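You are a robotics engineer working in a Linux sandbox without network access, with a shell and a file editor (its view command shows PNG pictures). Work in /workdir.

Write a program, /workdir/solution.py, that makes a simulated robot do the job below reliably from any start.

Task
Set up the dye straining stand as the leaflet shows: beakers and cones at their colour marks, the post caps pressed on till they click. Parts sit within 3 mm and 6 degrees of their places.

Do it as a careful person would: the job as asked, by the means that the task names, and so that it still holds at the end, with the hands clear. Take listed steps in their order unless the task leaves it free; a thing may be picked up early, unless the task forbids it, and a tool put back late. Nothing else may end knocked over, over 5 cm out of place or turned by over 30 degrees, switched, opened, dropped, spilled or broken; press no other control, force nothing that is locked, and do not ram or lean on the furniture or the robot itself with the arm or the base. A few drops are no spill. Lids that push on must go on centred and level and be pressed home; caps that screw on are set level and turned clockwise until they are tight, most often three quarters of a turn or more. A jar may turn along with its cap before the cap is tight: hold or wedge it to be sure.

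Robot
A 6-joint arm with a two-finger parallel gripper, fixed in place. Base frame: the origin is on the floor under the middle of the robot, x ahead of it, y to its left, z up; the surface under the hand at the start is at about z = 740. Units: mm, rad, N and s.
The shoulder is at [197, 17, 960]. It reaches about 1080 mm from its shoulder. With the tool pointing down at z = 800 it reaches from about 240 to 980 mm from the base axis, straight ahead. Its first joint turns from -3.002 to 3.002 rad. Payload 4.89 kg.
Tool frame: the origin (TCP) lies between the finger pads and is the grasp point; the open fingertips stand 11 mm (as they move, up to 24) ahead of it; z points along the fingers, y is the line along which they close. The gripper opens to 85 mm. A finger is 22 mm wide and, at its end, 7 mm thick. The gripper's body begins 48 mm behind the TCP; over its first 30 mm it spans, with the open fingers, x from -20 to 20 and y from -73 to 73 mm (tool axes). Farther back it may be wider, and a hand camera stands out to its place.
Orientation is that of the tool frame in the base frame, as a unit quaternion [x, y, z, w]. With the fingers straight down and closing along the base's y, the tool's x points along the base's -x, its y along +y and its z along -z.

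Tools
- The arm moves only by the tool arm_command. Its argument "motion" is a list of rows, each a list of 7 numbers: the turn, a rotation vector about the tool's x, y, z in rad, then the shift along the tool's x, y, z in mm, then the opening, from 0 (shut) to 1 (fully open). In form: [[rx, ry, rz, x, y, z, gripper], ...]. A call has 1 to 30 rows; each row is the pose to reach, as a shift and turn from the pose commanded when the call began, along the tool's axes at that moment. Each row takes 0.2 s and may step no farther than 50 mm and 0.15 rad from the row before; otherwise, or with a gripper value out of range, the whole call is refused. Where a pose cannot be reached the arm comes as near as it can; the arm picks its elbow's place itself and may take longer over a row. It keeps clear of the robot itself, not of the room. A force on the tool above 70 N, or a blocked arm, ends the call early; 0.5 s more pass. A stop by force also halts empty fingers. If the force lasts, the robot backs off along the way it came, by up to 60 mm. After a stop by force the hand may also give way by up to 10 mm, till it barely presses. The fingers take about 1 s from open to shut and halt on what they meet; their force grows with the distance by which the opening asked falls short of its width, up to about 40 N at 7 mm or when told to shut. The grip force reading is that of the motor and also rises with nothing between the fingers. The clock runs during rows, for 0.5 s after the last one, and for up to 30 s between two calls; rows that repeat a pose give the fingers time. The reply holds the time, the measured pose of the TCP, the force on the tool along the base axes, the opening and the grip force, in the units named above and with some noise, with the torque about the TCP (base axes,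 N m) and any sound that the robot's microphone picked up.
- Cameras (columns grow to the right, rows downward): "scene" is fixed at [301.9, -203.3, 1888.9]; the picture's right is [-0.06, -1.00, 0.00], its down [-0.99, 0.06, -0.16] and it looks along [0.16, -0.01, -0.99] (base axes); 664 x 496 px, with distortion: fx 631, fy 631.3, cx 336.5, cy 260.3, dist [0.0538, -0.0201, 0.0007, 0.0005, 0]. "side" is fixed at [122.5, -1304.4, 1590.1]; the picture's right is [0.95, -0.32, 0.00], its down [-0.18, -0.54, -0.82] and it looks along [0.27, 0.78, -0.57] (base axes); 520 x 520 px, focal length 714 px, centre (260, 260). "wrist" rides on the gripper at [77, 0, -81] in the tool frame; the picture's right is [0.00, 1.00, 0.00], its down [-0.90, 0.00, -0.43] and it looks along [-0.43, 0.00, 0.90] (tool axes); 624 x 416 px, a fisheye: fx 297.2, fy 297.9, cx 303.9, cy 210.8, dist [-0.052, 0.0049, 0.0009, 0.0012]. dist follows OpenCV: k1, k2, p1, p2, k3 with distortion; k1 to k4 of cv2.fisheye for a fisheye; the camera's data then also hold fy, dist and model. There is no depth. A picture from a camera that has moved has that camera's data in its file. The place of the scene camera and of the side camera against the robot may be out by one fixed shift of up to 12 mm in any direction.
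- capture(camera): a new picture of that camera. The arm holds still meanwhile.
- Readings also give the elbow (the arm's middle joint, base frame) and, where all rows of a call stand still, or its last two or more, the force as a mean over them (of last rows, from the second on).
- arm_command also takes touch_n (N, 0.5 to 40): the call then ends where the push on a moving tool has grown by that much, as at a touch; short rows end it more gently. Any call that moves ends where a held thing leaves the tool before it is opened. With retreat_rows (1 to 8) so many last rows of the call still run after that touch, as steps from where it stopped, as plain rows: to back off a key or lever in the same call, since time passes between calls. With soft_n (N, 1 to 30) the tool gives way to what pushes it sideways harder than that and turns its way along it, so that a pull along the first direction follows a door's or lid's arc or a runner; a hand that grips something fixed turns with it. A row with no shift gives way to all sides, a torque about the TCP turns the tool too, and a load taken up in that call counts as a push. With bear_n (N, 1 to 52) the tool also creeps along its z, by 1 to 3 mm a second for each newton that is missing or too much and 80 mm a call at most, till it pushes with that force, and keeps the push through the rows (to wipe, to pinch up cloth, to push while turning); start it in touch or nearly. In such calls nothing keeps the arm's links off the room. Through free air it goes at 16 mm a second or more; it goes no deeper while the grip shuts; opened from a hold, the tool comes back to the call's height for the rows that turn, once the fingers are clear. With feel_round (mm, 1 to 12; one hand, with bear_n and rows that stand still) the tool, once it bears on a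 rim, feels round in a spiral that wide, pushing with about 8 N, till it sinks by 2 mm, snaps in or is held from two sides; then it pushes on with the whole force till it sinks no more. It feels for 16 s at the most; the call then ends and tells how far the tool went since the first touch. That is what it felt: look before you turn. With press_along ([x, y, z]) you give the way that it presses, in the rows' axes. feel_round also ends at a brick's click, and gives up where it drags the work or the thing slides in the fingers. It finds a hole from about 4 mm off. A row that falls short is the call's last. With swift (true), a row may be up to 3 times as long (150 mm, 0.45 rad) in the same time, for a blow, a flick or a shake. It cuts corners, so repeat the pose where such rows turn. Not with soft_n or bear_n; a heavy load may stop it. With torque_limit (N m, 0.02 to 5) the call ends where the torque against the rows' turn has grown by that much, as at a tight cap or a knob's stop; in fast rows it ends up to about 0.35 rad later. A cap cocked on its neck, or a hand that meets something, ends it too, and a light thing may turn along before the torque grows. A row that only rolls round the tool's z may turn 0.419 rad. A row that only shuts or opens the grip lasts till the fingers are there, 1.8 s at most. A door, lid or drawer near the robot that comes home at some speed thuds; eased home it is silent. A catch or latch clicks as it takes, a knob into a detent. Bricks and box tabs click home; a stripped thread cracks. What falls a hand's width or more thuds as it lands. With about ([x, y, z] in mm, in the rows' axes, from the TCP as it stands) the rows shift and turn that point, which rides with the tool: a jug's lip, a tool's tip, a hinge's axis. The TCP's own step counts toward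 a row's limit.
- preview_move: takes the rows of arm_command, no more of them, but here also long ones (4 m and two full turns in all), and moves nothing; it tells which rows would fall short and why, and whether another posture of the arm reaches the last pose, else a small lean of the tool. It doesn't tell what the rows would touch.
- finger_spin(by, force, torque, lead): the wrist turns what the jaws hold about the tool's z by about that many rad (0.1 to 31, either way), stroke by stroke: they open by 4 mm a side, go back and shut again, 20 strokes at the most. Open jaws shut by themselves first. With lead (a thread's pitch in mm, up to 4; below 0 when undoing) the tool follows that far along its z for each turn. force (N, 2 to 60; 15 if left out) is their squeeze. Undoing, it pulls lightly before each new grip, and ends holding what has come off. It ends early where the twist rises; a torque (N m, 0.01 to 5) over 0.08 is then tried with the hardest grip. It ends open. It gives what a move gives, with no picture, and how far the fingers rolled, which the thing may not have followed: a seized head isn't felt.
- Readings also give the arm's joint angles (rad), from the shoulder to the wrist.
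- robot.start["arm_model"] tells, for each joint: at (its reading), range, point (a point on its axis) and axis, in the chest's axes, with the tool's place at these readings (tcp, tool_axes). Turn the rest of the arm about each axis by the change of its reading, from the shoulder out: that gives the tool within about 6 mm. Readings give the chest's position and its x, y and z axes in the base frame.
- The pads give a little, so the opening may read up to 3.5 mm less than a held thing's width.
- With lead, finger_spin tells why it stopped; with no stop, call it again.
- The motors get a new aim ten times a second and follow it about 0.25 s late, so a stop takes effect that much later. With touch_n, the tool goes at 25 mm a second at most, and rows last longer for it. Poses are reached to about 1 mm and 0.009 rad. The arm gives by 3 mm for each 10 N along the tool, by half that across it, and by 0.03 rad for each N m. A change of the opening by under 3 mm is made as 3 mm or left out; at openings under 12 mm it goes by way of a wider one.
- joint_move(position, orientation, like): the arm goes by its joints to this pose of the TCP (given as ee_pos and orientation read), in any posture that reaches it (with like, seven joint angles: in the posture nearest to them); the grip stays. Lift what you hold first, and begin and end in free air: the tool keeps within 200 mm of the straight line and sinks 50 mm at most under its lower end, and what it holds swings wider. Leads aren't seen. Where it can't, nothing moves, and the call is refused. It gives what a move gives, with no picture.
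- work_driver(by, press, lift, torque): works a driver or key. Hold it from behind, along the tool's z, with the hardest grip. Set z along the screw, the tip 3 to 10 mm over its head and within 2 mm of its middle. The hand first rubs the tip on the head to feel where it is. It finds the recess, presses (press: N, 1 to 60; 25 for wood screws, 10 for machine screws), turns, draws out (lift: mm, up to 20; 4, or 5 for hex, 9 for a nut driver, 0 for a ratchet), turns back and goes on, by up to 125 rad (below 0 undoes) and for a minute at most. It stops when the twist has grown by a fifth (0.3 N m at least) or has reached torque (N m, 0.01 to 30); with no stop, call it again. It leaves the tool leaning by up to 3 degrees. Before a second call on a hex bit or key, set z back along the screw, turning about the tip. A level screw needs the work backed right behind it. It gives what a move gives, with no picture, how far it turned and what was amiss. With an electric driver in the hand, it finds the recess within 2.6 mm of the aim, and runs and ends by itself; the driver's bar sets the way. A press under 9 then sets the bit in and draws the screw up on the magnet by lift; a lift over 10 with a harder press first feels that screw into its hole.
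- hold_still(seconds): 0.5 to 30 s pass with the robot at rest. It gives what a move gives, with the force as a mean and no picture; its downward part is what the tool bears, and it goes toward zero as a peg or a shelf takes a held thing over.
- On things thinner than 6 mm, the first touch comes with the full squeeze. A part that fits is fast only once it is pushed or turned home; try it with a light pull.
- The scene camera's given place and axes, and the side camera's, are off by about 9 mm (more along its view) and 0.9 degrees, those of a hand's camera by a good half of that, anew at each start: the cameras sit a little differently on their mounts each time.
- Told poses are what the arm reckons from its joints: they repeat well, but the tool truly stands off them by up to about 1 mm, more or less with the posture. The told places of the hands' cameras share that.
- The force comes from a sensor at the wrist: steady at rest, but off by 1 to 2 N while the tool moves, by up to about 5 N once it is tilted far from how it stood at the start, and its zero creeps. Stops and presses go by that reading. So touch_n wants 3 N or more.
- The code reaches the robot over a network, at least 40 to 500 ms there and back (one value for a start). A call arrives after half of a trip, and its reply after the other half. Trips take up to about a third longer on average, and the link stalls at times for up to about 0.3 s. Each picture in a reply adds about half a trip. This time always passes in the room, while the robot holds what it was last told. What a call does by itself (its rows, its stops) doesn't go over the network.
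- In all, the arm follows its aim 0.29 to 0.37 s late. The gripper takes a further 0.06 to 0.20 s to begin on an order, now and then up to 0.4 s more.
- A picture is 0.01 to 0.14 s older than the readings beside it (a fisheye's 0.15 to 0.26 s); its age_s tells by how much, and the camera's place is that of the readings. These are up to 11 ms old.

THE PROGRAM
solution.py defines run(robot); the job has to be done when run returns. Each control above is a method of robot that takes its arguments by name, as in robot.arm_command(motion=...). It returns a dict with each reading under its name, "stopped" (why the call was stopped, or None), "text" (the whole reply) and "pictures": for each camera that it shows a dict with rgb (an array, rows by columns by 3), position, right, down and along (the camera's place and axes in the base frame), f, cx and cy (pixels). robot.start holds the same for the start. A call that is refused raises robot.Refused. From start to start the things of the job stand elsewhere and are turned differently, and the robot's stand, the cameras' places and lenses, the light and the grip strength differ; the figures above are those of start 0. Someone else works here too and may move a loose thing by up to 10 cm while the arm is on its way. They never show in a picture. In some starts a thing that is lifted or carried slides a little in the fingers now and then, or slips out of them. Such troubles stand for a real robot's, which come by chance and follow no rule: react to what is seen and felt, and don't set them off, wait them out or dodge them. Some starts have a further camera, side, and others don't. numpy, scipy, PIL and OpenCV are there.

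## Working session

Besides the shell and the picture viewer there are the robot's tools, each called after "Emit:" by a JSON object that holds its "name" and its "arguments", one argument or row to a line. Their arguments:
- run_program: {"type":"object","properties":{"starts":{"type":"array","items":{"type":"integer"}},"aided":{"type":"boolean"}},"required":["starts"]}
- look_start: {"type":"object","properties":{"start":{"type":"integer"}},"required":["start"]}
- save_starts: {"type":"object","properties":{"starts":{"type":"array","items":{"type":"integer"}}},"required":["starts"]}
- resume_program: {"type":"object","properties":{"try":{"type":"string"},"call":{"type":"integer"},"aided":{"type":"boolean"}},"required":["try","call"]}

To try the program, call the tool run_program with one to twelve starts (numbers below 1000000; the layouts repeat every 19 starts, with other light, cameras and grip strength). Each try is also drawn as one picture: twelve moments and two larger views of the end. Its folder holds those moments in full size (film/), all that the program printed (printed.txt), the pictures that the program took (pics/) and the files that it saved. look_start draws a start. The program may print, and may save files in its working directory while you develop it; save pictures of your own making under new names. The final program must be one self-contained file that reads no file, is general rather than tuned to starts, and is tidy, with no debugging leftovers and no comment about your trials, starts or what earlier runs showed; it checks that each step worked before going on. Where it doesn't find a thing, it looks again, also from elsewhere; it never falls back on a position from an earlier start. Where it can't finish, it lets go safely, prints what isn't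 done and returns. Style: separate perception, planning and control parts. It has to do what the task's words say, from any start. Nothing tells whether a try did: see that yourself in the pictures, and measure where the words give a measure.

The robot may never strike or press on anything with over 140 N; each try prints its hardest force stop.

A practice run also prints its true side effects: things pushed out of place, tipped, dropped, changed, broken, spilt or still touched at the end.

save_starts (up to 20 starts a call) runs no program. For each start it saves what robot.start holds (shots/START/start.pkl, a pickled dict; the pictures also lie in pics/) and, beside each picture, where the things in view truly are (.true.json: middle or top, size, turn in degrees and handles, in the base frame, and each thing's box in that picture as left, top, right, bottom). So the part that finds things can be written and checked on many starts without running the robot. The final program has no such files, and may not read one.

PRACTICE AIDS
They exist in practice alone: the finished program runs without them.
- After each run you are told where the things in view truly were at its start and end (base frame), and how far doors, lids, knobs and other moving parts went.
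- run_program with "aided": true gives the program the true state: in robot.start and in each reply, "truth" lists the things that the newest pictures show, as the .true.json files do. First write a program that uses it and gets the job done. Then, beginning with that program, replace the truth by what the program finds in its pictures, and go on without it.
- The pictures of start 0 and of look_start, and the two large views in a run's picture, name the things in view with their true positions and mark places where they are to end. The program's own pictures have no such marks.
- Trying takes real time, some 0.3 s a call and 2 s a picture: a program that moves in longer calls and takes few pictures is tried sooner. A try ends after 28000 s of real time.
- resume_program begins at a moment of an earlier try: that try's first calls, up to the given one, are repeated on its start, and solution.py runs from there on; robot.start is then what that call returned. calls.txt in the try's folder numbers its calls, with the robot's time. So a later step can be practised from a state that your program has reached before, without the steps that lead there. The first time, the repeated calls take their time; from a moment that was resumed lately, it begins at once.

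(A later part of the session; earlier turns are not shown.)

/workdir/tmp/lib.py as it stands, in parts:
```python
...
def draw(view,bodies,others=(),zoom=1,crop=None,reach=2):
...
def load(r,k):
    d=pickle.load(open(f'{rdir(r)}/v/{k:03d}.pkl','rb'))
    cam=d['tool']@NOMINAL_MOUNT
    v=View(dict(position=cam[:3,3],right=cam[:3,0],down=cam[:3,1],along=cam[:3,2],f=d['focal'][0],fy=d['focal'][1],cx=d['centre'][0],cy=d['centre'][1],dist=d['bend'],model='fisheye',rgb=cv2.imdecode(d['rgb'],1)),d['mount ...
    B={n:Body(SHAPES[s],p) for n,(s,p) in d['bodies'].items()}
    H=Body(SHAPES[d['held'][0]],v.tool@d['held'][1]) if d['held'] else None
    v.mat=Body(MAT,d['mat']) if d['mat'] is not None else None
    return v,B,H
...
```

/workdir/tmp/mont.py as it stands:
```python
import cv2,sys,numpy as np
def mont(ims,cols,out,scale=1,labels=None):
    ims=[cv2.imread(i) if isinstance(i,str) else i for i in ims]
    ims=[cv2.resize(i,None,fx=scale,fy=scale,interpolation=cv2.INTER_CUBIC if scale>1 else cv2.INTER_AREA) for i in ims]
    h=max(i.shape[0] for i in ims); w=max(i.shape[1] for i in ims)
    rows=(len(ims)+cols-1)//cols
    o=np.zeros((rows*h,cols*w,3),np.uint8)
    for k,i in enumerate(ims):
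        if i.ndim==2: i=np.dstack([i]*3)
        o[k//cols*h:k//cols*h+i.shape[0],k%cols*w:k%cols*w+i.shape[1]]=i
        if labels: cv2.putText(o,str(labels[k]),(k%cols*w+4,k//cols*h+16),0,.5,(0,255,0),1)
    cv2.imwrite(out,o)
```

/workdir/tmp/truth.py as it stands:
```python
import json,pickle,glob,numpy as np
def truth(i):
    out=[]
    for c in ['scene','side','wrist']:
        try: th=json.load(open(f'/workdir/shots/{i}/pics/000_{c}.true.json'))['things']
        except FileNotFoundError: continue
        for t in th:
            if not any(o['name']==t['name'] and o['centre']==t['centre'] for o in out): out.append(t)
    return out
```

Emit:
{"name": "run_program", "arguments": {
  "starts": [2,3,5,8,12,14,9,10],
  "aided": true
}}

```text
start 2: the program ran to its end; ended at 1030 s after 657 calls; force stops 0; side effects: none; picture: runs/016_start2/film.png
truly, at the start (base frame, mm): stand base middle [530.0, -240.0, 765.0], turned -90.0 degrees; well plate middle [360.0, 54.0, 755.0], turned -110.0 degrees; bridge middle [358.0, -215.0, 755.0], turned -98.0 degrees; square post middle [600.0, 140.0, 816.0], turned -90.0 degrees; square post middle [600.0, 60.0, 816.0], turned -90.0 degrees; yellow beaker middle [495.0, 63.0, 778.0], turned -90.0 degrees; yellow filter cone middle [595.0, -619.0, 789.0], turned -90.0 degrees; mesh sieve middle [443.0, -436.0, 759.0], turned -80.0 degrees; pink beaker middle [531.0, -22.0, 778.0], turned 141.0 degrees; pink filter cone middle [595.0, -471.0, 789.0], turned -90.0 degrees; mesh sieve middle [498.0, -521.0, 759.0], turned -139.0 degrees; teal beaker middle [543.0, 135.0, 778.0], turned -46.0 degrees; teal filter cone middle [595.0, -545.0, 789.0], turned -90.0 degrees; mesh sieve middle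 [427.0, -638.0, 759.0], turned 111.0 degrees; pestle middle [594.0, 7.0, 795.0], turned 81.0 degrees; post cap middle [355.0, -529.0, 758.0], turned -107.0 degrees
truly, at the end (base frame, mm): stand base middle [530.0, -240.0, 765.0], turned -90.0 degrees; well plate middle [548.0, -240.0, 777.0], turned -90.0 degrees; bridge middle [549.0, -240.0, 872.0], turned -90.0 degrees; square post middle [548.0, -368.0, 822.0], turned 179.0 degrees; square post middle [548.0, -112.0, 822.0], turned -90.0 degrees; yellow beaker middle [548.0, -166.0, 800.0], turned -138.0 degrees; yellow filter cone middle [549.0, -167.0, 860.0], turned -75.0 degrees; mesh sieve middle [548.0, -166.0, 895.0], turned -50.0 degrees; pink beaker middle [548.0, -240.0, 800.0], turned 125.0 degrees; pink filter cone middle [549.0, -240.0, 860.0], turned -96.0 degrees; mesh sieve middle [549.0, -314.0, 895.0], turned -166.0 degrees; teal beaker middle [548.0, -315.0, 800.0], turned -109.0 degrees; teal filter cone middle [549.0, -315.0, 860.0], turned -75.0 degrees; mesh sieve middle [549.0, -240.0, 895.0], turned 142.0 degrees; pestle middle [495.0, -358.0, 801.0], turned 97.0 degrees; post cap middle [548.0, -112.0, 887.0], turned -121.0 degrees
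Setback: the yellow beaker slipped out of the fingers.
Setback: the teal beaker slipped out of the fingers.
Setback: the cap slipped out of the fingers.
Setback: the sieve slipped out of the fingers.
Setback: the sieve slipped out of the fingers.
The stand is set up.

start 3: the program ran to its end; ended at 1141 s after 716 calls; force stops 0; side effects: none; picture: runs/016_start3/film.png
truly, at the start (base frame, mm): stand base middle [430.0, -390.0, 765.0], turned -90.0 degrees; well plate middle [295.0, -85.0, 755.0], turned -90.0 degrees; bridge middle [277.0, -446.0, 755.0], turned -100.0 degrees; square post middle [500.0, -10.0, 816.0], turned -90.0 degrees; square post middle [500.0, -90.0, 816.0], turned -90.0 degrees; yellow beaker middle [395.0, -87.0, 778.0], turned -90.0 degrees; yellow filter cone middle [495.0, -769.0, 789.0], turned -90.0 degrees; mesh sieve middle [385.0, -602.0, 759.0], turned -90.0 degrees; pink beaker middle [480.0, -160.0, 778.0], turned -172.0 degrees; pink filter cone middle [495.0, -621.0, 789.0], turned -90.0 degrees; mesh sieve middle [407.0, -771.0, 759.0], turned 70.0 degrees; teal beaker middle [395.0, -5.0, 778.0], turned -90.0 degrees; teal filter cone middle [495.0, -695.0, 789.0], turned -90.0 degrees; mesh sieve middle [313.0, -777.0, 759.0], turned -100.0 degrees; pestle middle [524.0, -225.0, 795.0], turned -33.0 degrees; post cap middle [295.0, -630.0, 758.0], turned -90.0 degrees
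truly, at the end (base frame, mm): stand base middle [430.0, -390.0, 765.0], turned -90.0 degrees; well plate middle [448.0, -390.0, 777.0], turned -90.0 degrees; bridge middle [448.0, -390.0, 872.0], turned -90.0 degrees; square post middle [448.0, -518.0, 822.0], turned 90.0 degrees; square post middle [448.0, -262.0, 822.0], turned 180.0 degrees; yellow beaker middle [448.0, -316.0, 800.0], turned -119.0 degrees; yellow filter cone middle [449.0, -316.0, 860.0], turned -74.0 degrees; mesh sieve middle [449.0, -464.0, 895.0], turned 98.0 degrees; pink beaker middle [449.0, -391.0, 800.0], turned 174.0 degrees; pink filter cone middle [449.0, -390.0, 860.0], turned -91.0 degrees; mesh sieve middle [449.0, -315.0, 895.0], turned 25.0 degrees; teal beaker middle [449.0, -465.0, 800.0], turned 23.0 degrees; teal filter cone middle [448.0, -464.0, 860.0], turned -91.0 degrees; mesh sieve middle [449.0, -389.0, 895.0], turned -86.0 degrees; pestle middle [395.0, -508.0, 801.0], turned -25.0 degrees; post cap middle [448.0, -262.0, 887.0], turned -60.0 degrees
Setback: the post slipped out of the fingers.
Setback: the sieve slipped out of the fingers.
Setback: the pestle slipped out of the fingers.
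The stand is set up.

start 5: the program ran to its end; ended at 1151 s after 787 calls; force stops 0; side effects: none; picture: runs/016_start5/film.png
truly, at the start (base frame, mm): stand base middle [535.0, -190.0, 765.0], turned -89.0 degrees; well plate middle [356.0, 189.0, 755.0], turned 93.0 degrees; bridge middle [366.0, -168.0, 755.0], turned 92.0 degrees; square post middle [602.0, 191.0, 816.0], turned -89.0 degrees; square post middle [602.0, 111.0, 816.0], turned -89.0 degrees; yellow beaker middle [497.0, 113.0, 778.0], turned -89.0 degrees; yellow filter cone middle [603.0, -568.0, 789.0], turned -89.0 degrees; mesh sieve middle [455.0, -405.0, 759.0], turned -179.0 degrees; pink beaker middle [473.0, 46.0, 778.0], turned 101.0 degrees; pink filter cone middle [602.0, -420.0, 789.0], turned -89.0 degrees; mesh sieve middle [493.0, -488.0, 759.0], turned -89.0 degrees; teal beaker middle [531.0, 188.0, 778.0], turned -109.0 degrees; teal filter cone middle [603.0, -494.0, 789.0], turned -89.0 degrees; mesh sieve middle [463.0, -574.0, 759.0], turned -120.0 degrees; pestle middle [553.0, 21.0, 795.0], turned 119.0 degrees; post cap middle [398.0, -364.0, 758.0], turned 129.0 degrees
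truly, at the end (base frame, mm): stand base middle [535.0, -190.0, 765.0], turned -89.0 degrees; well plate middle [553.0, -190.0, 777.0], turned -90.0 degrees; bridge middle [553.0, -190.0, 872.0], turned 91.0 degrees; square post middle [554.0, -318.0, 822.0], turned -179.0 degrees; square post middle [552.0, -62.0, 822.0], turned -89.0 degrees; yellow beaker middle [553.0, -117.0, 800.0], turned -164.0 degrees; yellow filter cone middle [552.0, -116.0, 860.0], turned -75.0 degrees; mesh sieve middle [554.0, -263.0, 895.0], turned 124.0 degrees; pink beaker middle [553.0, -190.0, 800.0], turned 71.0 degrees; pink filter cone middle [553.0, -189.0, 860.0], turned -89.0 degrees; mesh sieve middle [552.0, -116.0, 895.0], turned -60.0 degrees; teal beaker middle [554.0, -264.0, 800.0], turned -49.0 degrees; teal filter cone middle [555.0, -264.0, 860.0], turned -76.0 degrees; mesh sieve middle [553.0, -189.0, 895.0], turned -104.0 degrees; pestle middle [501.0, -308.0, 801.0], turned 165.0 degrees; post cap middle [552.0, -62.0, 887.0], turned -169.0 degrees
Setback: the teal beaker slipped out of the fingers.
The stand is set up.

start 8: the program ran to its end; ended at 1447 s after 934 calls; force stops 0; side effects: none; picture: runs/016_start8/film.png
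truly, at the start (base frame, mm): stand base middle [532.0, -378.0, 765.0], turned 100.0 degrees; well plate middle [377.0, -16.0, 755.0], turned -93.0 degrees; bridge middle [391.0, -391.0, 755.0], turned -90.0 degrees; square post middle [593.0, -9.0, 816.0], turned -90.0 degrees; square post middle [594.0, -89.0, 816.0], turned -90.0 degrees; yellow beaker middle [489.0, -87.0, 778.0], turned -90.0 degrees; yellow filter cone middle [594.0, -768.0, 789.0], turned -90.0 degrees; mesh sieve middle [483.0, -602.0, 759.0], turned -90.0 degrees; pink beaker middle [517.0, -157.0, 778.0], turned -118.0 degrees; pink filter cone middle [593.0, -620.0, 789.0], turned -90.0 degrees; mesh sieve middle [483.0, -688.0, 759.0], turned -90.0 degrees; teal beaker middle [473.0, -22.0, 778.0], turned 1.0 degrees; teal filter cone middle [593.0, -694.0, 789.0], turned -90.0 degrees; mesh sieve middle [518.0, -766.0, 759.0], turned -97.0 degrees; pestle middle [606.0, -129.0, 795.0], turned -154.0 degrees; post cap middle [307.0, -574.0, 749.0], turned 169.0 degrees
truly, at the end (base frame, mm): stand base middle [532.0, -378.0, 765.0], turned 100.0 degrees; well plate middle [515.0, -381.0, 777.0], turned 100.0 degrees; bridge middle [514.0, -381.0, 872.0], turned -81.0 degrees; square post middle [535.0, -507.0, 822.0], turned -171.0 degrees; square post middle [493.0, -254.0, 822.0], turned 10.0 degrees; yellow beaker middle [528.0, -455.0, 800.0], turned -120.0 degrees; yellow filter cone middle [527.0, -454.0, 860.0], turned -90.0 degrees; mesh sieve middle [502.0, -307.0, 895.0], turned 130.0 degrees; pink beaker middle [515.0, -381.0, 800.0], turned -51.0 degrees; pink filter cone middle [515.0, -381.0, 860.0], turned -90.0 degrees; mesh sieve middle [527.0, -453.0, 895.0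], turned -90.0 degrees; teal beaker middle [502.0, -308.0, 800.0], turned -44.0 degrees; teal filter cone middle [502.0, -308.0, 860.0], turned -75.0 degrees; mesh sieve middle [515.0, -380.0, 895.0], turned -122.0 degrees; pestle middle [548.0, -255.0, 801.0], turned 71.0 degrees; post cap middle [493.0, -254.0, 887.0], turned 167.0 degrees
Setback: the post slipped out of the fingers.
Setback: the post slipped out of the fingers.
Setback: the cap slipped out of the fingers.
Setback: the sieve slipped out of the fingers.
Setback: the sieve slipped out of the fingers.
The stand is set up.

start 12: the program ran to its end; ended at 1100 s after 629 calls; force stops 0; side effects: none; picture: runs/016_start12/film.png
truly, at the start (base frame, mm): stand base middle [580.0, -390.0, 765.0], turned -90.0 degrees; well plate middle [461.0, -5.0, 755.0], turned -86.0 degrees; bridge middle [445.0, -390.0, 755.0], turned -90.0 degrees; square post middle [650.0, -10.0, 816.0], turned -90.0 degrees; square post middle [650.0, -90.0, 816.0], turned -90.0 degrees; yellow beaker middle [577.0, -44.0, 778.0], turned 32.0 degrees; yellow filter cone middle [645.0, -769.0, 789.0], turned -90.0 degrees; mesh sieve middle [561.0, -606.0, 759.0], turned 74.0 degrees; pink beaker middle [589.0, -127.0, 778.0], turned -40.0 degrees; pink filter cone middle [645.0, -621.0, 789.0], turned -90.0 degrees; mesh sieve middle [535.0, -688.0, 759.0], turned -90.0 degrees; teal beaker middle [566.0, 57.0, 774.0], turned 141.0 degrees; teal filter cone middle [645.0, -695.0, 789.0], turned -90.0 degrees; mesh sieve middle [491.0, -800.0, 759.0], turned -88.0 degrees; pestle middle [624.0, -195.0, 795.0], turned -133.0 degrees; post cap middle [420.0, -609.0, 758.0], turned -175.0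 degrees
truly, at the end (base frame, mm): stand base middle [580.0, -390.0, 765.0], turned -90.0 degrees; well plate middle [598.0, -390.0, 777.0], turned 90.0 degrees; bridge middle [598.0, -390.0, 872.0], turned -90.0 degrees; square post middle [598.0, -518.0, 822.0], turned 180.0 degrees; square post middle [598.0, -262.0, 822.0], turned -90.0 degrees; yellow beaker middle [598.0, -316.0, 800.0], turned -13.0 degrees; yellow filter cone middle [599.0, -316.0, 860.0], turned -75.0 degrees; mesh sieve middle [598.0, -315.0, 895.0], turned 13.0 degrees; pink beaker middle [598.0, -390.0, 800.0], turned -56.0 degrees; pink filter cone middle [599.0, -390.0, 860.0], turned -75.0 degrees; mesh sieve middle [598.0, -390.0, 895.0], turned -75.0 degrees; teal beaker middle [599.0, -463.0, 800.0], turned -69.0 degrees; teal filter cone middle [599.0, -464.0, 860.0], turned -76.0 degrees; mesh sieve middle [598.0, -464.0, 895.0], turned -111.0 degrees; pestle middle [544.0, -508.0, 801.0], turned -58.0 degrees; post cap middle [598.0, -262.0, 887.0], turned -148.0 degrees
Setback: the well plate slipped out of the fingers.
Setback: the teal beaker slipped out of the fingers.
Setback: the teal cone slipped out of the fingers.
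Setback: the sieve slipped out of the fingers.
Setback: the sieve for the teal cone could not be carried to the stand.
The stand is set up.

start 14: the program crashed; ended at 1180 s after 814 calls; force stops 0; side effects: ds cap0 on the floor; picture: runs/016_start14/film.png
truly, at the start (base frame, mm): stand base middle [421.0, -242.0, 765.0], turned -89.0 degrees; well plate middle [244.0, 83.0, 755.0], turned 79.0 degrees; bridge middle [286.0, -246.0, 755.0], turned -89.0 degrees; square post middle [481.0, 139.0, 816.0], turned -89.0 degrees; square post middle [483.0, 59.0, 816.0], turned -89.0 degrees; yellow beaker middle [378.0, 60.0, 778.0], turned -89.0 degrees; yellow filter cone middle [495.0, -620.0, 789.0], turned -89.0 degrees; mesh sieve middle [376.0, -469.0, 759.0], turned -1.0 degrees; pink beaker middle [395.0, -45.0, 778.0], turned 46.0 degrees; pink filter cone middle [492.0, -472.0, 789.0], turned -89.0 degrees; mesh sieve middle [362.0, -549.0, 759.0], turned -169.0 degrees; teal beaker middle [354.0, 144.0, 778.0], turned 12.0 degrees; teal filter cone middle [493.0, -546.0, 789.0], turned -89.0 degrees; mesh sieve middle [336.0, -641.0, 759.0], turned 54.0 degrees; pestle middle [485.0, -26.0, 795.0], turned -89.0 degrees; post cap middle [268.0, -479.0, 758.0], turned 118.0 degrees
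truly, at the end (base frame, mm): stand base middle [421.0, -242.0, 765.0], turned -89.0 degrees; well plate middle [439.0, -242.0, 777.0], turned -88.0 degrees; bridge middle [440.0, -242.0, 872.0], turned -88.0 degrees; square post middle [436.0, -114.0, 822.0], turned -88.0 degrees; square post middle [442.0, -370.0, 822.0], turned -89.0 degrees; yellow beaker middle [436.0, -168.0, 800.0], turned -28.0 degrees; yellow filter cone middle [495.0, -620.0, 789.0], turned -89.0 degrees; mesh sieve middle [376.0, -469.0, 759.0], turned -1.0 degrees; pink beaker middle [439.0, -242.0, 800.0], turned 30.0 degrees; pink filter cone middle [492.0, -472.0, 789.0], turned -89.0 degrees; mesh sieve middle [362.0, -549.0, 759.0], turned -169.0 degrees; teal beaker middle [440.0, -316.0, 800.0], turned 58.0 degrees; teal filter cone middle [493.0, -546.0, 789.0], turned -89.0 degrees; mesh sieve middle [336.0, -641.0, 759.0], turned 54.0 degrees; pestle middle [485.0, -26.0, 795.0], turned -89.0 degrees; post cap middle [756.0, -541.0, 9.0], turned 75.0 degrees
Setback: the post slipped out of the fingers.
Setback: the fingers did not close on the teal beaker.
Setback: the cap slipped out of the fingers.
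Setback: no cap was found that the hand can take.
Setback: no cap was found that the hand can take.
practice time is up

start 9: the program ran to its end; ended at 1057 s after 664 calls; force stops 0; side effects: none; picture: runs/016_start9/film.png
truly, at the start (base frame, mm): stand base middle [480.0, -190.0, 765.0], turned -90.0 degrees; well plate middle [335.0, 80.0, 755.0], turned -87.0 degrees; bridge middle [345.0, -190.0, 755.0], turned -90.0 degrees; square post middle [550.0, 190.0, 816.0], turned -90.0 degrees; square post middle [550.0, 110.0, 816.0], turned -90.0 degrees; yellow beaker middle [496.0, 131.0, 778.0], turned -176.0 degrees; yellow filter cone middle [545.0, -569.0, 789.0], turned -90.0 degrees; mesh sieve middle [399.0, -389.0, 759.0], turned -166.0 degrees; pink beaker middle [460.0, 14.0, 778.0], turned -87.0 degrees; pink filter cone middle [545.0, -421.0, 789.0], turned -90.0 degrees; mesh sieve middle [435.0, -488.0, 759.0], turned -90.0 degrees; teal beaker middle [473.0, 214.0, 778.0], turned -149.0 degrees; teal filter cone middle [545.0, -495.0, 789.0], turned -90.0 degrees; mesh sieve middle [395.0, -574.0, 759.0], turned 166.0 degrees; pestle middle [449.0, 77.0, 795.0], turned 178.0 degrees; post cap middle [255.0, -438.0, 749.0], turned -148.0 degrees
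truly, at the end (base frame, mm): stand base middle [480.0, -190.0, 765.0], turned -90.0 degrees; well plate middle [498.0, -190.0, 777.0], turned -90.0 degrees; bridge middle [498.0, -190.0, 872.0], turned -90.0 degrees; square post middle [498.0, -318.0, 822.0], turned 179.0 degrees; square post middle [498.0, -62.0, 822.0], turned -90.0 degrees; yellow beaker middle [498.0, -116.0, 800.0], turned 89.0 degrees; yellow filter cone middle [499.0, -116.0, 860.0], turned -75.0 degrees; mesh sieve middle [499.0, -116.0, 895.0], turned -155.0 degrees; pink beaker middle [498.0, -190.0, 800.0], turned -102.0 degrees; pink filter cone middle [498.0, -190.0, 860.0], turned -75.0 degrees; mesh sieve middle [498.0, -190.0, 895.0], turned -75.0 degrees; teal beaker middle [498.0, -264.0, 800.0], turned 136.0 degrees; teal filter cone middle [499.0, -264.0, 860.0], turned -75.0 degrees; mesh sieve middle [498.0, -264.0, 895.0], turned -164.0 degrees; pestle middle [445.0, -308.0, 801.0], turned -167.0 degrees; post cap middle [498.0, -318.0, 887.0], turned -175.0 degrees
Setback: the yellow beaker slipped out of the fingers.
Setback: the cap slipped out of the fingers.
Setback: the sieve slipped out of the fingers.
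Setback: the sieve slipped out of the fingers.
The stand is set up.

start 10: the program ran to its end; ended at 676 s after 319 calls; force stops 0; side effects: none; picture: runs/016_start10/film.png
truly, at the start (base frame, mm): stand base middle [530.0, -240.0, 765.0], turned -90.0 degrees; well plate middle [358.0, 82.0, 755.0], turned 94.0 degrees; bridge middle [345.0, -211.0, 754.0], turned -89.0 degrees; square post middle [600.0, 140.0, 816.0], turned -90.0 degrees; square post middle [600.0, 60.0, 816.0], turned -90.0 degrees; yellow beaker middle [450.0, 75.0, 778.0], turned -46.0 degrees; yellow filter cone middle [595.0, -619.0, 789.0], turned -90.0 degrees; mesh sieve middle [485.0, -452.0, 759.0], turned -90.0 degrees; pink beaker middle [535.0, 38.0, 778.0], turned 65.0 degrees; pink filter cone middle [595.0, -471.0, 789.0], turned -90.0 degrees; mesh sieve middle [514.0, -571.0, 759.0], turned 17.0 degrees; teal beaker middle [492.0, 180.0, 778.0], turned 66.0 degrees; teal filter cone middle [595.0, -545.0, 789.0], turned -90.0 degrees; mesh sieve middle [397.0, -628.0, 759.0], turned 105.0 degrees; pestle middle [470.0, -46.0, 795.0], turned 25.0 degrees; post cap middle [395.0, -480.0, 758.0], turned -90.0 degrees
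truly, at the end (base frame, mm): stand base middle [530.0, -240.0, 765.0], turned -90.0 degrees; well plate middle [548.0, -240.0, 777.0], turned -90.0 degrees; bridge middle [344.0, -211.0, 754.0], turned -89.0 degrees; square post middle [387.0, -140.0, 760.0], turned 147.0 degrees; square post middle [548.0, -111.0, 822.0], turned -90.0 degrees; yellow beaker middle [450.0, 75.0, 778.0], turned -46.0 degrees; yellow filter cone middle [595.0, -619.0, 789.0], turned -90.0 degrees; mesh sieve middle [485.0, -452.0, 759.0], turned -90.0 degrees; pink beaker middle [535.0, 38.0, 778.0], turned 65.0 degrees; pink filter cone middle [595.0, -471.0, 789.0], turned -90.0 degrees; mesh sieve middle [514.0, -571.0, 759.0], turned 17.0 degrees; teal beaker middle [492.0, 180.0, 778.0], turned 66.0 degrees; teal filter cone middle [595.0, -545.0, 789.0], turned -90.0 degrees; mesh sieve middle [397.0, -628.0, 759.0], turned 105.0 degrees; pestle middle [470.0, -46.0, 795.0], turned 25.0 degrees; post cap middle [395.0, -480.0, 758.0], turned -90.0 degrees
Setback: the post slipped out of the fingers.
Setback: no post was found that the hand can take.
Setback: no post was found that the hand can take.
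Setback: no post was found that the hand can take.
Setback: no post was found that the hand can take.
Setback: no post was found that the hand can take.
Not done: second post, yellow beaker, pink beaker, teal beaker, bridge, first cap, second cap, yellow cone, pink cone, teal cone, sieve for the yellow cone, sieve for the pink cone, sieve for the teal cone, pestle.
```

```bash
cd /workdir; for s in 10 14 12; do echo == $s; grep -n "STEP\|INDUCED\|SETBACK\|study\|parts missing\|leant\|SHOULDER\|REGRIP\|stopped in" runs/016_start$s/dev.txt | cut -c1-210 | head -${N:-42}; done; grep -c "leant\|SHOULDER" runs/016*/dev.txt
```

```text
== 10
11:  parts missing [] mat True [('loose bridge 0', 15)]
12:STEP well plate t=37 real=102 call=26
33:   send 12 {'touch_n': 5} NOT short [-0.4   0.   -3.31] F [-0.4 -1.   0.3] op 58.0 stopped in row 12: TOUCH
44:STEP first post t=98 real=208 call=49
66:   send 15 {'touch_n': 5} NOT short [ 0.27 -0.23 -3.18] F [-0.1  0.1  0.2] op 22.0 stopped in row 15: TOUCH
77:STEP second post t=135 real=270 call=68
87:INDUCED drop at [ 425.52  -83.11 1017.02] True
88:SETBACK the post slipped out of the fingers
93:STEP second post t=161 real=315 call=83
99:  study loose post 0 True (390.5 -184.9 759.2 | yaw -174.8 tilt 90.0) moved [-0.7  22.3  -0.45] sup 0.74 TRUE square post err [-1.18 21.97 -0.76] tilt 90
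101:SETBACK no post was found that the hand can take
106:STEP second post t=276 real=609 call=130
112:  study loose post 0 True (383.3 -73.5 760.0 | yaw 4.2 tilt 90.0) moved [  2.23 -22.02   0.37] sup 0.76 TRUE square post err [ 1.25 -0.28  0.03] tilt 90
114:SETBACK no post was found that the hand can take
119:STEP second post t=376 real=825 call=177
125:  study loose post 0 True (383.6 -73.5 760.2 | yaw 4.3 tilt 90.0) moved [-0.81 -0.32 -1.  ] sup 0.77 TRUE square post err [ 1.63 -0.34  0.2 ] tilt 90
127:SETBACK no post was found that the hand can take
132:STEP second post t=474 real=1054 call=224
138:  study loose post 0 True (383.3 -73.7 760.0 | yaw 4.3 tilt 90.0) moved [-0.91 -0.27 -1.17] sup 0.73 TRUE square post err [ 1.38 -0.48  0.04] tilt 90
140:SETBACK no post was found that the hand can take
145:STEP second post t=576 real=1309 call=271
151:  study loose post 0 True (383.3 -73.6 759.9 | yaw 4.1 tilt 90.0) moved [-1.08 -0.39 -1.23] sup 0.74 TRUE square post err [ 1.18 -0.41 -0.05] tilt 90
153:SETBACK no post was found that the hand can take
== 14
11:  parts missing [] mat True []
12:STEP well plate t=36 real=102 call=26
33:   send 12 {'touch_n': 5} NOT short [ 0.58 -0.73 -3.04] F [-2.7 -1.4  2.1] op 58.0 stopped in row 12: TOUCH
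44:STEP first post t=100 real=213 call=62
55:INDUCED drop at [ 469.42    7.18 1013.53] True
56:SETBACK the post slipped out of the fingers
61:STEP first post t=124 real=253 call=76
67:  study loose post 0 True (466.8 40.3 760.2 | yaw 15.1 tilt 90.0) moved [-0.09  0.16 -0.65] sup 0.78 TRUE square post err [ 1.46 -0.96  0.21] tilt 90
89:   send 15 {'touch_n': 5} NOT short [ 0.11  0.01 -3.32] F [-0.1 -0.3  1.5] op 22.1 stopped in row 15: TOUCH
100:STEP second post t=179 real=349 call=107
102:  plan loose post 0 REGRIP (466.8 40.3 760.2 | yaw -164.9 tilt 90.0) lean 5/0 yaw -75/-60 open 36
114:   send 13 {'touch_n': 3} NOT short [-0.1  -0.28 -4.64] F [-0.6 -0.6  0.2] op 22.1 stopped in row 11: TOUCH
120:  study loose post 0 True (517.9 1.6 760.1 | yaw -150.0 tilt 90.0) moved [-0.23 -0.5  -0.7 ] sup 0.79 TRUE square post err [ 0.44 -0.32  0.13] tilt 90
122:  plan loose post 0 REGRIP (517.9 1.6 760.1 | yaw -150.0 tilt 90.0) lean 42/48 yaw -64/15 open 36
134:   send 13 {'touch_n': 3} NOT short [ 0.31 -0.07 -5.1 ] F [ 1.1 -0.5  2. ] op 22.1 stopped in row 10: TOUCH
140:  study loose post 0 True (481.4 138.1 748.4 | yaw 15.6 tilt 0.0) moved [ 0.28  0.14 -0.03] sup 0.73 TRUE square post err [ 0.42 -0.91 -0.61] tilt 0
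161:   send 15 {'touch_n': 5} NOT short [-0.06 -0.   -3.79] F [ 0.1 -1.1  0.4] op 22.1 stopped in row 15: TOUCH
172:STEP yellow beaker t=330 real=589 call=201
194:   send 13 {'touch_n': 5} NOT short [ 0.31  0.8  -3.41] F [-0.3 -0.5  1. ] op 48.1 stopped in row 13: TOUCH
205:STEP pink beaker t=369 real=658 call=264
227:   send 13 {'touch_n': 5} NOT short [-0.29  0.13 -3.39] F [-0.2  0.   1. ] op 47.6 stopped in row 13: TOUCH
238:STEP teal beaker t=404 real=721 call=296
244:SETBACK the fingers did not close on the teal beaker
249:STEP teal beaker t=433 real=765 call=353
257:  study loose teal beaker 0 True (282.2 121.3 748.3 | yaw 0.3 tilt 0.0) moved [-0.08  0.02 -0.07] sup 0.76 TRUE teal beaker err [ 0.16 -0.74 -0.66] tilt 0
279:   send 13 {'touch_n': 5} NOT short [ 0.43  0.17 -4.41] F [ 1.6 -0.3  0.9] op 48.1 stopped in row 12: TOUCH
290:STEP bridge t=502 real=910 call=476
313:   send 20 {'touch_n': 5} NOT short [-0.29  0.15 -2.94] F [ 0.2 -0.1  0.2] op 58.0 stopped in row 20: TOUCH
324:STEP first cap t=539 real=978 call=498
328:  study loose cap 0 True (301.3 -545.3 748.4 | yaw -0.5 tilt 0.0) moved [-0.17 -0.03  0.  ] sup 0.82 TRUE mesh sieve err [-60.67   3.73  -1.56] tilt 0
332:  study loose cap 1 True (268.3 -480.3 748.5 | yaw 5.7 tilt 0.0) moved [-0.34 -0.29  0.01] sup 0.81 TRUE post cap err [ 0.29 -1.34 -0.55] tilt 0
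341:INDUCED drop at [ 304.68 -183.22  949.98] True
342:SETBACK the cap slipped out of the fingers
347:STEP first cap t=600 real=1071 call=538
353:  study loose cap 1 False (152.9 -205.5 763.3 | yaw -177.5 tilt 104.0) moved [0. 0. 0.] sup 0.05 TRUE stand base err [-259.4    36.44   -3.89] tilt 0
369:  parts missing ['cap'] mat True []
370:  parts missing [] mat True [('loose cap 1', 11)]
374:  study loose cap 1 True (301.4 -545.1 750.2 | yaw 20.8 tilt 3.7) moved [ 0.29 -1.26  0.7 ] sup 0.53 TRUE mesh sieve err [-60.05   3.74   0.16] tilt 0
375:SETBACK no cap was found that the hand can take
380:STEP second cap t=927 real=2208 call=686
388:  study loose cap 0 True (301.3 -545.3 750.0 | yaw -31.1 tilt 3.2) moved [ 1.07 -0.01 -2.58] sup 0.54 TRUE mesh sieve err [-60.46   4.11   0.03] tilt 0
396:  study loose cap 1 True (301.4 -544.8 766.4 | yaw -180.0 tilt 180.0) moved [ 0.39 -1.43 -1.83] sup 0.70 TRUE mesh sieve err [-60.56   4.21  -1.62] tilt 0
== 12
11:  parts missing [] mat True [('loose teal beaker 0', 16)]
12:STEP well plate t=38 real=93 call=26
22:INDUCED drop at [463.3   -5.75 938.73] True
23:SETBACK the well plate slipped out of the fingers
25:STEP well plate t=74 real=131 call=36
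31:  study loose well plate 0 True (461.3 -4.2 748.7 | yaw -87.5 tilt 0.0) moved [-0.24  0.08  0.07] sup 0.98 TRUE well plate err [ 2.25 -0.17 -0.29] tilt 0
52:   send 12 {'touch_n': 5} NOT short [ 0.55 -0.12 -3.33] F [0.3 0.6 0.4] op 58.0 stopped in row 12: TOUCH
63:STEP first post t=132 real=240 call=71
85:   send 15 {'touch_n': 5} NOT short [-0.13 -0.33 -3.45] F [0.1 0.1 0.5] op 22.1 stopped in row 15: TOUCH
96:STEP second post t=168 real=309 call=90
118:   send 15 {'touch_n': 5} NOT short [ 0.61  0.37 -3.3 ] F [ 0.  -0.3  1. ] op 22.1 stopped in row 15: TOUCH
129:STEP yellow beaker t=209 real=397 call=111
151:   send 13 {'touch_n': 5} NOT short [ 0.57  0.   -3.41] F [0.4 0.7 1.2] op 47.9 stopped in row 13: TOUCH
162:STEP pink beaker t=244 real=462 call=130
184:   send 13 {'touch_n': 5} NOT short [ 0.75  0.84 -2.86] F [ 0.  -0.3  1.2] op 47.3 stopped in row 13: TOUCH
195:STEP teal beaker t=278 real=530 call=151
199:  study loose teal beaker 0 True (568.6 49.2 745.8 | yaw 1.4 tilt 16.0) moved [ 0.05  0.13 -0.03] sup 0.87 TRUE teal beaker err [ 2.3  -0.82 -0.33] tilt 16
209:INDUCED drop at [ 477.32 -370.61  979.22] True
210:SETBACK the teal beaker slipped out of the fingers
215:STEP teal beaker t=318 real=584 call=175
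223:  study loose teal beaker 0 True (480.0 -359.0 758.9 | yaw -0.0 tilt 25.5) moved [-0.06 -0.04  0.24] sup 0.75 TRUE teal beaker err [ 1.44 -0.04  0.07] tilt 26
246:   send 13 {'touch_n': 5} NOT short [-0.14 -0.51 -3.76] F [-0.4 -0.9  2.7] op 47.6 stopped in row 13: TOUCH
257:STEP bridge t=399 real=707 call=212
280:   send 20 {'touch_n': 5} NOT short [-0.21  0.16 -2.35] F [-0.1  0.7  0.9] op 58.0 stopped in row 20: TOUCH
291:STEP first cap t=439 real=777 call=233
295:  study loose cap 0 True (459.7 -647.5 748.6 | yaw -0.0 tilt 0.0) moved [ 0.01 -0.06 -0.01] sup 0.89 TRUE post cap err [ 39.67 -38.5   -0.37] tilt 0
299:  study loose cap 1 True (421.6 -609.3 748.7 | yaw -3.1 tilt 0.0) moved [-0.05 -0.1  -0.01] sup 0.88 TRUE post cap err [ 1.6  -0.32 -0.35] tilt 0
320:   send 12 {'touch_n': 5} NOT short [ 0.07 -0.12 -4.04] F [0.1 0.  0.7] op 21.6 stopped in row 11: TOUCH
330:STEP second cap t=508 real=930 call=280
351:   send 12 {'touch_n': 5} NOT short [-0.05  0.39 -3.93] F [0.3 0.6 2.1] op 21.6 stopped in row 12: TOUCH
362:STEP yellow cone t=546 real=1030 call=302
384:   send 21 {'touch_n': 5} NOT short [-0.2   0.41 -3.14] F [0.1 0.7 2.4] op 53.2 stopped in row 21: TOUCH
395:STEP pink cone t=587 real=1114 call=323
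417:   send 21 {'touch_n': 5} NOT short [-0.03 -0.08 -2.97] F [0.8 0.7 1.6] op 53.2 stopped in row 21: TOUCH
428:STEP teal cone t=625 real=1201 call=344
438:INDUCED drop at [ 633.85 -635.77 1002.79] True
439:SETBACK the teal cone slipped out of the fingers
444:STEP teal cone t=648 real=1249 call=358
452:  study loose teal cone 0 True (642.9 -653.8 806.8 | yaw -25.9 tilt 0.8) moved [ 0.15 -0.05 -0.19] sup 0.82 TRUE teal filter cone err [ 1.43 -0.8   0.31] tilt 0
474:   send 21 {'touch_n': 5} NOT short [-0.01 -0.08 -3.5 ] F [0.4 0.7 1.2] op 53.2 stopped in row 21: TOUCH
485:STEP sieve for the yellow cone t=722 real=1401 call=392
509:   send 11 {'touch_n': 5} NOT short [-0.13  0.01 -2.58] F [0.2 0.5 2.2] op 55.2 stopped in row 11: TOUCH
runs/016_start10/dev.txt:0
runs/016_start12/dev.txt:0
runs/016_start14/dev.txt:0
runs/016_start2/dev.txt:0
runs/016_start3/dev.txt:0
runs/016_start5/dev.txt:0
runs/016_start8/dev.txt:0
runs/016_start9/dev.txt:0
```

```bash
cd /workdir; sed -n 238,257p runs/016_start14/dev.txt | cut -c1-200; sed -n 341,372p runs/016_start14/dev.txt | cut -c1-150; grep -n -B12 -A16 "could not be carried" runs/016_start12/dev.txt | cut -c1-260; grep -n "look" runs/016_start10/dev.txt | sed -n 24,40p | cut -c1-40 | tr '\n' ' '; grep -h "INDUCED flip" runs/016*/dev.txt
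```

```text
STEP teal beaker t=404 real=721 call=296
    misfit [467.69 -22.35   0.1 ]
  plan loose teal beaker 0 final (353.9 142.7 748.4 | yaw -105.0 tilt 0.0) lean 6/6 yaw -105/-60 open 62
   look 63 t=415 aim-view [ 1.67 -0.02 -0.77] 0.29
  locate loose teal beaker 0 True (353.8 143.1 748.4 | yaw -0.0 tilt 0.0) moved [-0.16  0.44  0.04] sup 0.76
   send 12 {'touch_n': 4} ok short [-0.28  0.24  0.38] F [ 0.8 -0.1  0.3] op 62.3 
SETBACK the fingers did not close on the teal beaker
   look 64 t=430 aim-view [-1.72 -0.24  0.53] 0.27
   look 65 t=433 aim-view [-0.7  -0.14  0.97] 0.35
    stand True [-0.3   0.37 -0.03] 0.01
  inspect [('well plate', np.float64(0.97), 433), ('first post', np.float64(0.68), 374), ('second post', np.float64(0.75), 376), ('yellow beaker', np.float64(0.64), 180), ('pink beaker', np.float64(0.
STEP teal beaker t=433 real=765 call=353
   look 66 t=438 aim-view [ 0.35 -0.48 -0.59] 0.25
  locate loose teal beaker 0 False (353.8 143.1 748.4 | yaw -0.0 tilt 0.0) moved [0. 0. 0.] sup 0.01
   look 67 t=442 aim-view [0.01 0.05 0.17] 0.21
  locate loose teal beaker 0 True (282.2 121.2 748.4 | yaw 0.0 tilt 0.0) moved [-71.53 -21.88  -0.03] sup 0.81
   look 68 t=446 aim-view [0.25 0.01 0.39] 0.08
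   look 69 t=450 aim-view [-0.59  0.04  0.15] 0.28
   look 70 t=455 aim-view [ 0.56 -0.76  0.3 ] 0.32
  study loose teal beaker 0 True (282.2 121.3 748.3 | yaw 0.3 tilt 0.0) moved [-0.08  0.02 -0.07] sup 0.76 TRUE teal beaker err [ 0.16 -0.74 -0.66] tilt 0
INDUCED drop at [ 304.68 -183.22  949.98] True
SETBACK the cap slipped out of the fingers
   look 91 t=598 aim-view [-0.64 -0.23  0.57] 0.11
   look 92 t=600 aim-view [-0.05 -0.02 -0.05] 0.19
    stand True [-0.3   0.3   0.06] 0.04
  inspect [('well plate', np.float64(0.94), 222), ('first post', np.float64(0.57), 75), ('second post', np.float64(0.69), 91), ('yellow beaker', np.fl
STEP first cap t=600 real=1071 call=538
   look 93 t=604 aim-view [-0.13 -0.48 -0.37] 0.30
  locate loose cap 1 True (152.9 -205.5 763.3 | yaw -177.5 tilt 104.0) moved [-137.93  -26.73    1.4 ] sup 0.79
   look 94 t=610 aim-view [0.72 0.29 0.45] 0.39
   look 95 t=614 aim-view [-0.13 -0.68 -0.35] 0.20
   look 96 t=620 aim-view [ 0.24 -0.65 -0.48] 0.47
  study loose cap 1 False (152.9 -205.5 763.3 | yaw -177.5 tilt 104.0) moved [0. 0. 0.] sup 0.05 TRUE stand base err [-259.4    36.44   -3.89] tilt 0
   look 97 t=627 aim-view [-0.58  0.79  0.36] 0.39
  locate loose cap 1 False (152.9 -205.5 763.3 | yaw -177.5 tilt 104.0) moved [0. 0. 0.] sup 0.01
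   look 98 t=632 aim-view [-0.05  0.81 -0.04] 0.21
  locate loose cap 1 False (152.9 -205.5 763.3 | yaw -177.5 tilt 104.0) moved [0. 0. 0.] sup 0.05
   look 99 t=652 aim-view [-0.23 -0.39 -0.43] 0.40
  locate loose cap 1 False (152.9 -205.5 763.3 | yaw -177.5 tilt 104.0) moved [0. 0. 0.] sup 0.09
   look 100 t=677 aim-view [ 0.76 -0.71 -0.57] 0.51
  locate loose cap 1 False (152.9 -205.5 763.3 | yaw -177.5 tilt 104.0) moved [0. 0. 0.] sup 0.12
   look 101 t=703 aim-view [ 0.6  -0.19 -0.2 ] 0.27
  locate loose cap 1 False (152.9 -205.5 763.3 | yaw -177.5 tilt 104.0) moved [0. 0. 0.] sup 0.13
   look 102 t=727 aim-view [-1.29 -0.47 -0.03] 0.21
   look 103 t=730 aim-view [-0.02 -0.03  0.87] 0.20
   look 104 t=732 aim-view [-0.18  0.18  0.09] 0.30
   look 105 t=735 aim-view [-0.84  0.35 -1.1 ] 0.38
   look 106 t=737 aim-view [-0.08 -0.57 -0.28] 0.20
  parts missing ['cap'] mat True []
  parts missing [] mat True [('loose cap 1', 11)]
   look 107 t=773 aim-view [ 0.13 -0.22  1.37] 0.16
   look 108 t=777 aim-view [-0.15 -0.19  0.4 ] 0.18
576-    seated sieve for the pink cone [ 0.02  0.02 -0.  ] rel [-0.17  0.19 -0.01]
577-STEP sieve for the teal cone t=836 real=1657 call=459
578-    misfit [ 352.6  -136.35    0.08]
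579-  plan loose sieve 1 final (492.5 -800.1 748.6 | yaw -75.0 tilt 0.0) lean 0/0 yaw -75/-45 open 70
580-   look 136 t=841 aim-view [ 1.15 -0.86  1.8 ] 0.30
581-  locate loose sieve 1 True (492.1 -800.6 748.6 | yaw 0.0 tilt 0.0) moved [-0.41 -0.47  0.01] sup 0.95
582-   send 12 {'touch_n': 4} ok short [ 0.14  0.17 -0.19] F [0.4 0.8 1.2] op 70.3 
583-   look 137 t=848 aim-view [ 0.47  0.14 -0.82] 0.24
584-    held sup 0.84 n 106 d [ 0.28 -0.09  0.  ] rot [-0.07  0.   -0.  ] FRESH
585-    TRUE mesh sieve in tool [ 0.91 -0.4  22.19] err [-0.63  0.32 -0.75] tilt 0 est 0.2
586-  grasped op 55.2 of 56.2 gf 24.4
587-   send 23 {} NOT short [109.11 335.65  77.81] F [0.3 1.  1.1] op 55.2 out of reach, approached as far as the arm can: row 3 (row 3: joint 3 at its end (1 is at the shoulder); short by 11.0 mm and 0.0 rad)
588:SETBACK the sieve for the teal cone could not be carried to the stand
589-   send 3 {} NOT short [ 0.  -1.4 27.4] F [0.2 0.3 0.5] op 55.2 out of reach, approached as far as the arm can: row 2 (row 2: joint 3 at its end (1 is at the shoulder); short by 14.0 mm and 0.0 rad)
590-   look 138 t=855 aim-view [ 0.02 -0.16 -0.38] 0.24
591-    held sup 0.81 n 106 d [-0.03 -0.    0.  ] rot [-0.02  0.   -0.  ] 
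592-    TRUE mesh sieve in tool [ 1.   -1.05 21.93] err [-0.75  0.95 -0.5 ] tilt 0 est 0.2
593-   send 7 {'touch_n': 5} ok short [ 0.02 -0.23  0.33] F [-0.1  0.6  0.9] op 55.2 
594-   send 13 {'touch_n': 3} NOT short [ 0.22 -0.73 -4.37] F [0.1 1.1 1.5] op 55.2 stopped in row 12: TOUCH
595-   look 139 t=868 aim-view [ 1.34  1.1  -1.34] 0.36
596-   look 140 t=871 aim-view [-0.2  -0.2   0.05] 0.39
597-    stand True [-0.21 -0.07  0.06] 0.00
598-  inspect [('well plate', np.float64(0.95), 185), ('first post', np.float64(0.69), 18), ('second post', np.float64(0.65), 14), ('yellow beaker', np.float64(0.75), 59), ('pink beaker', np.float64(0.57), 74), ('teal beaker', np.float64(0.72), 53), ('bridge',
599-STEP sieve for the teal cone t=871 real=1731 call=480
600-   look 141 t=875 aim-view [ 1.14 -0.93  0.17] 0.20
601-  locate loose sieve 0 True (492.8 -800.3 748.6 | yaw -75.0 tilt 0.0) moved [ 0.99 -0.45 -0.37] sup 0.95
602-   look 142 t=880 aim-view [ 0.05  0.76 -0.04] 0.24
603-   look 143 t=884 aim-view [-0.28 -0.43 -0.69] 0.22
604-   look 144 t=889 aim-view [-0.35  0.63  0.57] 0.36
83:   look 24 t=147 aim-view [-0.6  -0.0 89:   look 25 t=158 aim-view [-0.45 -0.1 90:   look 26 t=161 aim-view [0.63 0.08  94:   look 27 t=164 aim-view [0.77 0.73  96:   look 28 t=171 aim-view [-1.51 -0.9 97:   look 29 t=176 aim-view [ 1.01  1.2 98:   look 30 t=181 aim-view [-1.33  0.6 102:   look 31 t=273 aim-view [ 0.92 -1. 103:   look 32 t=276 aim-view [1.08 0.72 107:   look 33 t=279 aim-view [-0.6  -0. 109:   look 34 t=284 aim-view [-1.1  -0. 110:   look 35 t=289 aim-view [ 0.81  0. 111:   look 36 t=293 aim-view [-0.59  1. 115:   look 37 t=374 aim-view [ 1.29 -1. 116:   look 38 t=376 aim-view [-0.22 -0. 120:   look 39 t=380 aim-view [ 0.1   0. 122:   look 40 t=384 aim-view [-1.13 -0. INDUCED flip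 (544.4 -14.6 783.4 | yaw -150.0 tilt 120.0)
INDUCED flip (515.1 131.3 783.5 | yaw -120.0 tilt 120.0)
INDUCED flip (495.9 -97.5 783.5 | yaw -120.0 tilt 120.0)
INDUCED flip (496.2 182.5 783.1 | yaw -120.0 tilt 120.0)
INDUCED flip (526.1 -14.1 783.6 | yaw -150.0 tilt 120.0)
```

```bash
cd /workdir/tmp; python3 - <<'E'
from lib import *
ims=[]
for R,k in (('016_start10',25),('016_start10',29),('016_start10',35),('016_start14',93),('016_start14',64),('016_start14',63)):
    v,B,H=load(R,k); ims.append(draw(v,[],[],1)[:,50:560])
mont(ims,3,'a.png',1,[25,29,35,93,64,63])
E
grep -A12 "INDUCED flip" ../runs/016*/dev.txt | grep "study\|INDUCED" | cut -c1-200; grep -h -A200 "INDUCED flip" ../runs/016_start{3,5}/dev.txt | grep "study\|INDUCED\|plan\|SETB\|STEP" | cut -c1-190 | head -36
```

```text
../runs/016_start12/dev.txt:INDUCED flip (544.4 -14.6 783.4 | yaw -150.0 tilt 120.0)
../runs/016_start2/dev.txt:INDUCED flip (515.1 131.3 783.5 | yaw -120.0 tilt 120.0)
../runs/016_start3/dev.txt:INDUCED flip (495.9 -97.5 783.5 | yaw -120.0 tilt 120.0)
../runs/016_start5/dev.txt:INDUCED flip (496.2 182.5 783.1 | yaw -120.0 tilt 120.0)
../runs/016_start8/dev.txt:INDUCED flip (526.1 -14.1 783.6 | yaw -150.0 tilt 120.0)
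INDUCED flip (495.9 -97.5 783.5 | yaw -120.0 tilt 120.0)
  study loose sieve 1 True (512.8 -67.6 769.6 | yaw -151.4 tilt 180.0) moved [ 0.13 -0.02 -0.06] sup 0.85 TRUE mesh sieve err [0.78 0.39 0.13] tilt 180
  plan loose sieve 2 final (408.0 -770.8 748.7 | yaw -15.0 tilt 0.0) lean 0/0 yaw -15/-60 open 70
STEP sieve for the pink cone t=886 real=1781 call=540
  plan loose sieve 0 final (314.0 -776.9 748.7 | yaw -75.0 tilt 0.0) lean 0/0 yaw -75/-60 open 70
STEP sieve for the teal cone t=925 real=1864 call=561
  plan loose sieve 1 REGRIP (512.8 -67.6 769.6 | yaw 105.0 tilt 180.0) lean 48/72 yaw -75/30 open 70
  study loose sieve 0 True (523.3 2.1 748.8 | yaw -0.0 tilt 0.0) moved [0.3  0.16 0.11] sup 0.97 TRUE mesh sieve err [1.33 0.1  0.31] tilt 0
  plan loose sieve 0 final (523.3 2.1 748.8 | yaw -15.0 tilt 0.0) lean 0/0 yaw -15/-60 open 70
STEP pestle t=1042 real=2087 call=663
  plan loose pestle 0 final (524.3 -224.4 748.7 | yaw -0.0 tilt 0.0) lean 6/6 yaw 0/0 open 32
INDUCED drop at [ 522.45 -223.91  901.36] False
SETBACK the pestle slipped out of the fingers
STEP pestle t=1066 real=2131 call=676
  study loose pestle 0 True (525.0 -224.7 748.7 | yaw 0.5 tilt 0.0) moved [ 0.43 -0.14 -0.03] sup 0.93 TRUE pestle err [ 1.    0.33 -0.33] tilt 0
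  plan loose pestle 0 final (525.0 -224.7 748.7 | yaw 0.0 tilt 0.0) lean 6/6 yaw -0/0 open 32
INDUCED flip (496.2 182.5 783.1 | yaw -120.0 tilt 120.0)
  study loose sieve 0 True (519.8 224.5 769.3 | yaw -54.1 tilt 180.0) moved [0.56 0.7  8.73] sup 0.78 TRUE mesh sieve err [-1.18  0.52 -0.2 ] tilt 180
  plan loose sieve 2 final (492.1 -487.6 748.3 | yaw -60.0 tilt 0.0) lean 0/0 yaw -60/-30 open 70
STEP sieve for the pink cone t=810 real=1550 call=457
  plan loose sieve 1 final (463.0 -573.8 748.3 | yaw -60.0 tilt 0.0) lean 0/0 yaw -60/-45 open 70
STEP sieve for the teal cone t=848 real=1646 call=478
  plan loose sieve 0 REGRIP (519.8 224.5 769.3 | yaw 150.0 tilt 180.0) lean 48/72 yaw -30/60 open 70
  study loose sieve 0 True (519.7 224.5 769.3 | yaw -83.0 tilt 180.0) moved [-4.05  2.31  1.16] sup 0.78 TRUE mesh sieve err [-1.28  0.5  -0.22] tilt 180
  plan loose sieve 0 REGRIP (519.7 224.5 769.3 | yaw 150.0 tilt 180.0) lean 48/72 yaw -30/60 open 70
  study loose sieve 0 True (519.8 224.5 769.3 | yaw -54.4 tilt 180.0) moved [-5.4   3.32  1.17] sup 0.80 TRUE mesh sieve err [-1.23  0.49 -0.18] tilt 180
  plan loose sieve 0 REGRIP (519.8 224.5 769.3 | yaw 150.0 tilt 180.0) lean 48/72 yaw -30/60 open 70
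  study loose sieve 0 True (519.7 224.6 769.3 | yaw -53.8 tilt 180.0) moved [-5.47  3.6   1.09] sup 0.80 TRUE mesh sieve err [-1.29  0.61 -0.22] tilt 180
  plan loose sieve 0 REGRIP (519.7 224.6 769.3 | yaw 150.0 tilt 180.0) lean 48/72 yaw -30/60 open 70
  study loose sieve 0 True (519.7 224.4 769.3 | yaw -53.1 tilt 180.0) moved [-6.03  3.64  1.23] sup 0.78 TRUE mesh sieve err [-1.3   0.42 -0.23] tilt 180
  plan loose sieve 0 REGRIP (519.7 224.4 769.3 | yaw 150.0 tilt 180.0) lean 48/72 yaw -30/60 open 70
  study loose sieve 0 True (519.8 224.5 769.3 | yaw -39.9 tilt 180.0) moved [-5.26  3.36  1.14] sup 0.80 TRUE mesh sieve err [-1.22  0.5  -0.24] tilt 180
  plan loose sieve 0 REGRIP (519.8 224.5 769.3 | yaw 150.0 tilt 180.0) lean 48/72 yaw -30/60 open 70
  study loose sieve 0 True (510.3 210.2 748.4 | yaw -12.6 tilt 0.0) moved [0.31 0.04 0.02] sup 0.95 TRUE mesh sieve err [-1.66  0.24 -0.12] tilt 0
  plan loose sieve 0 final (510.3 210.2 748.4 | yaw 15.0 tilt 0.0) lean 0/0 yaw 15/-45 open 70
STEP pestle t=1102 real=2121 call=759
```

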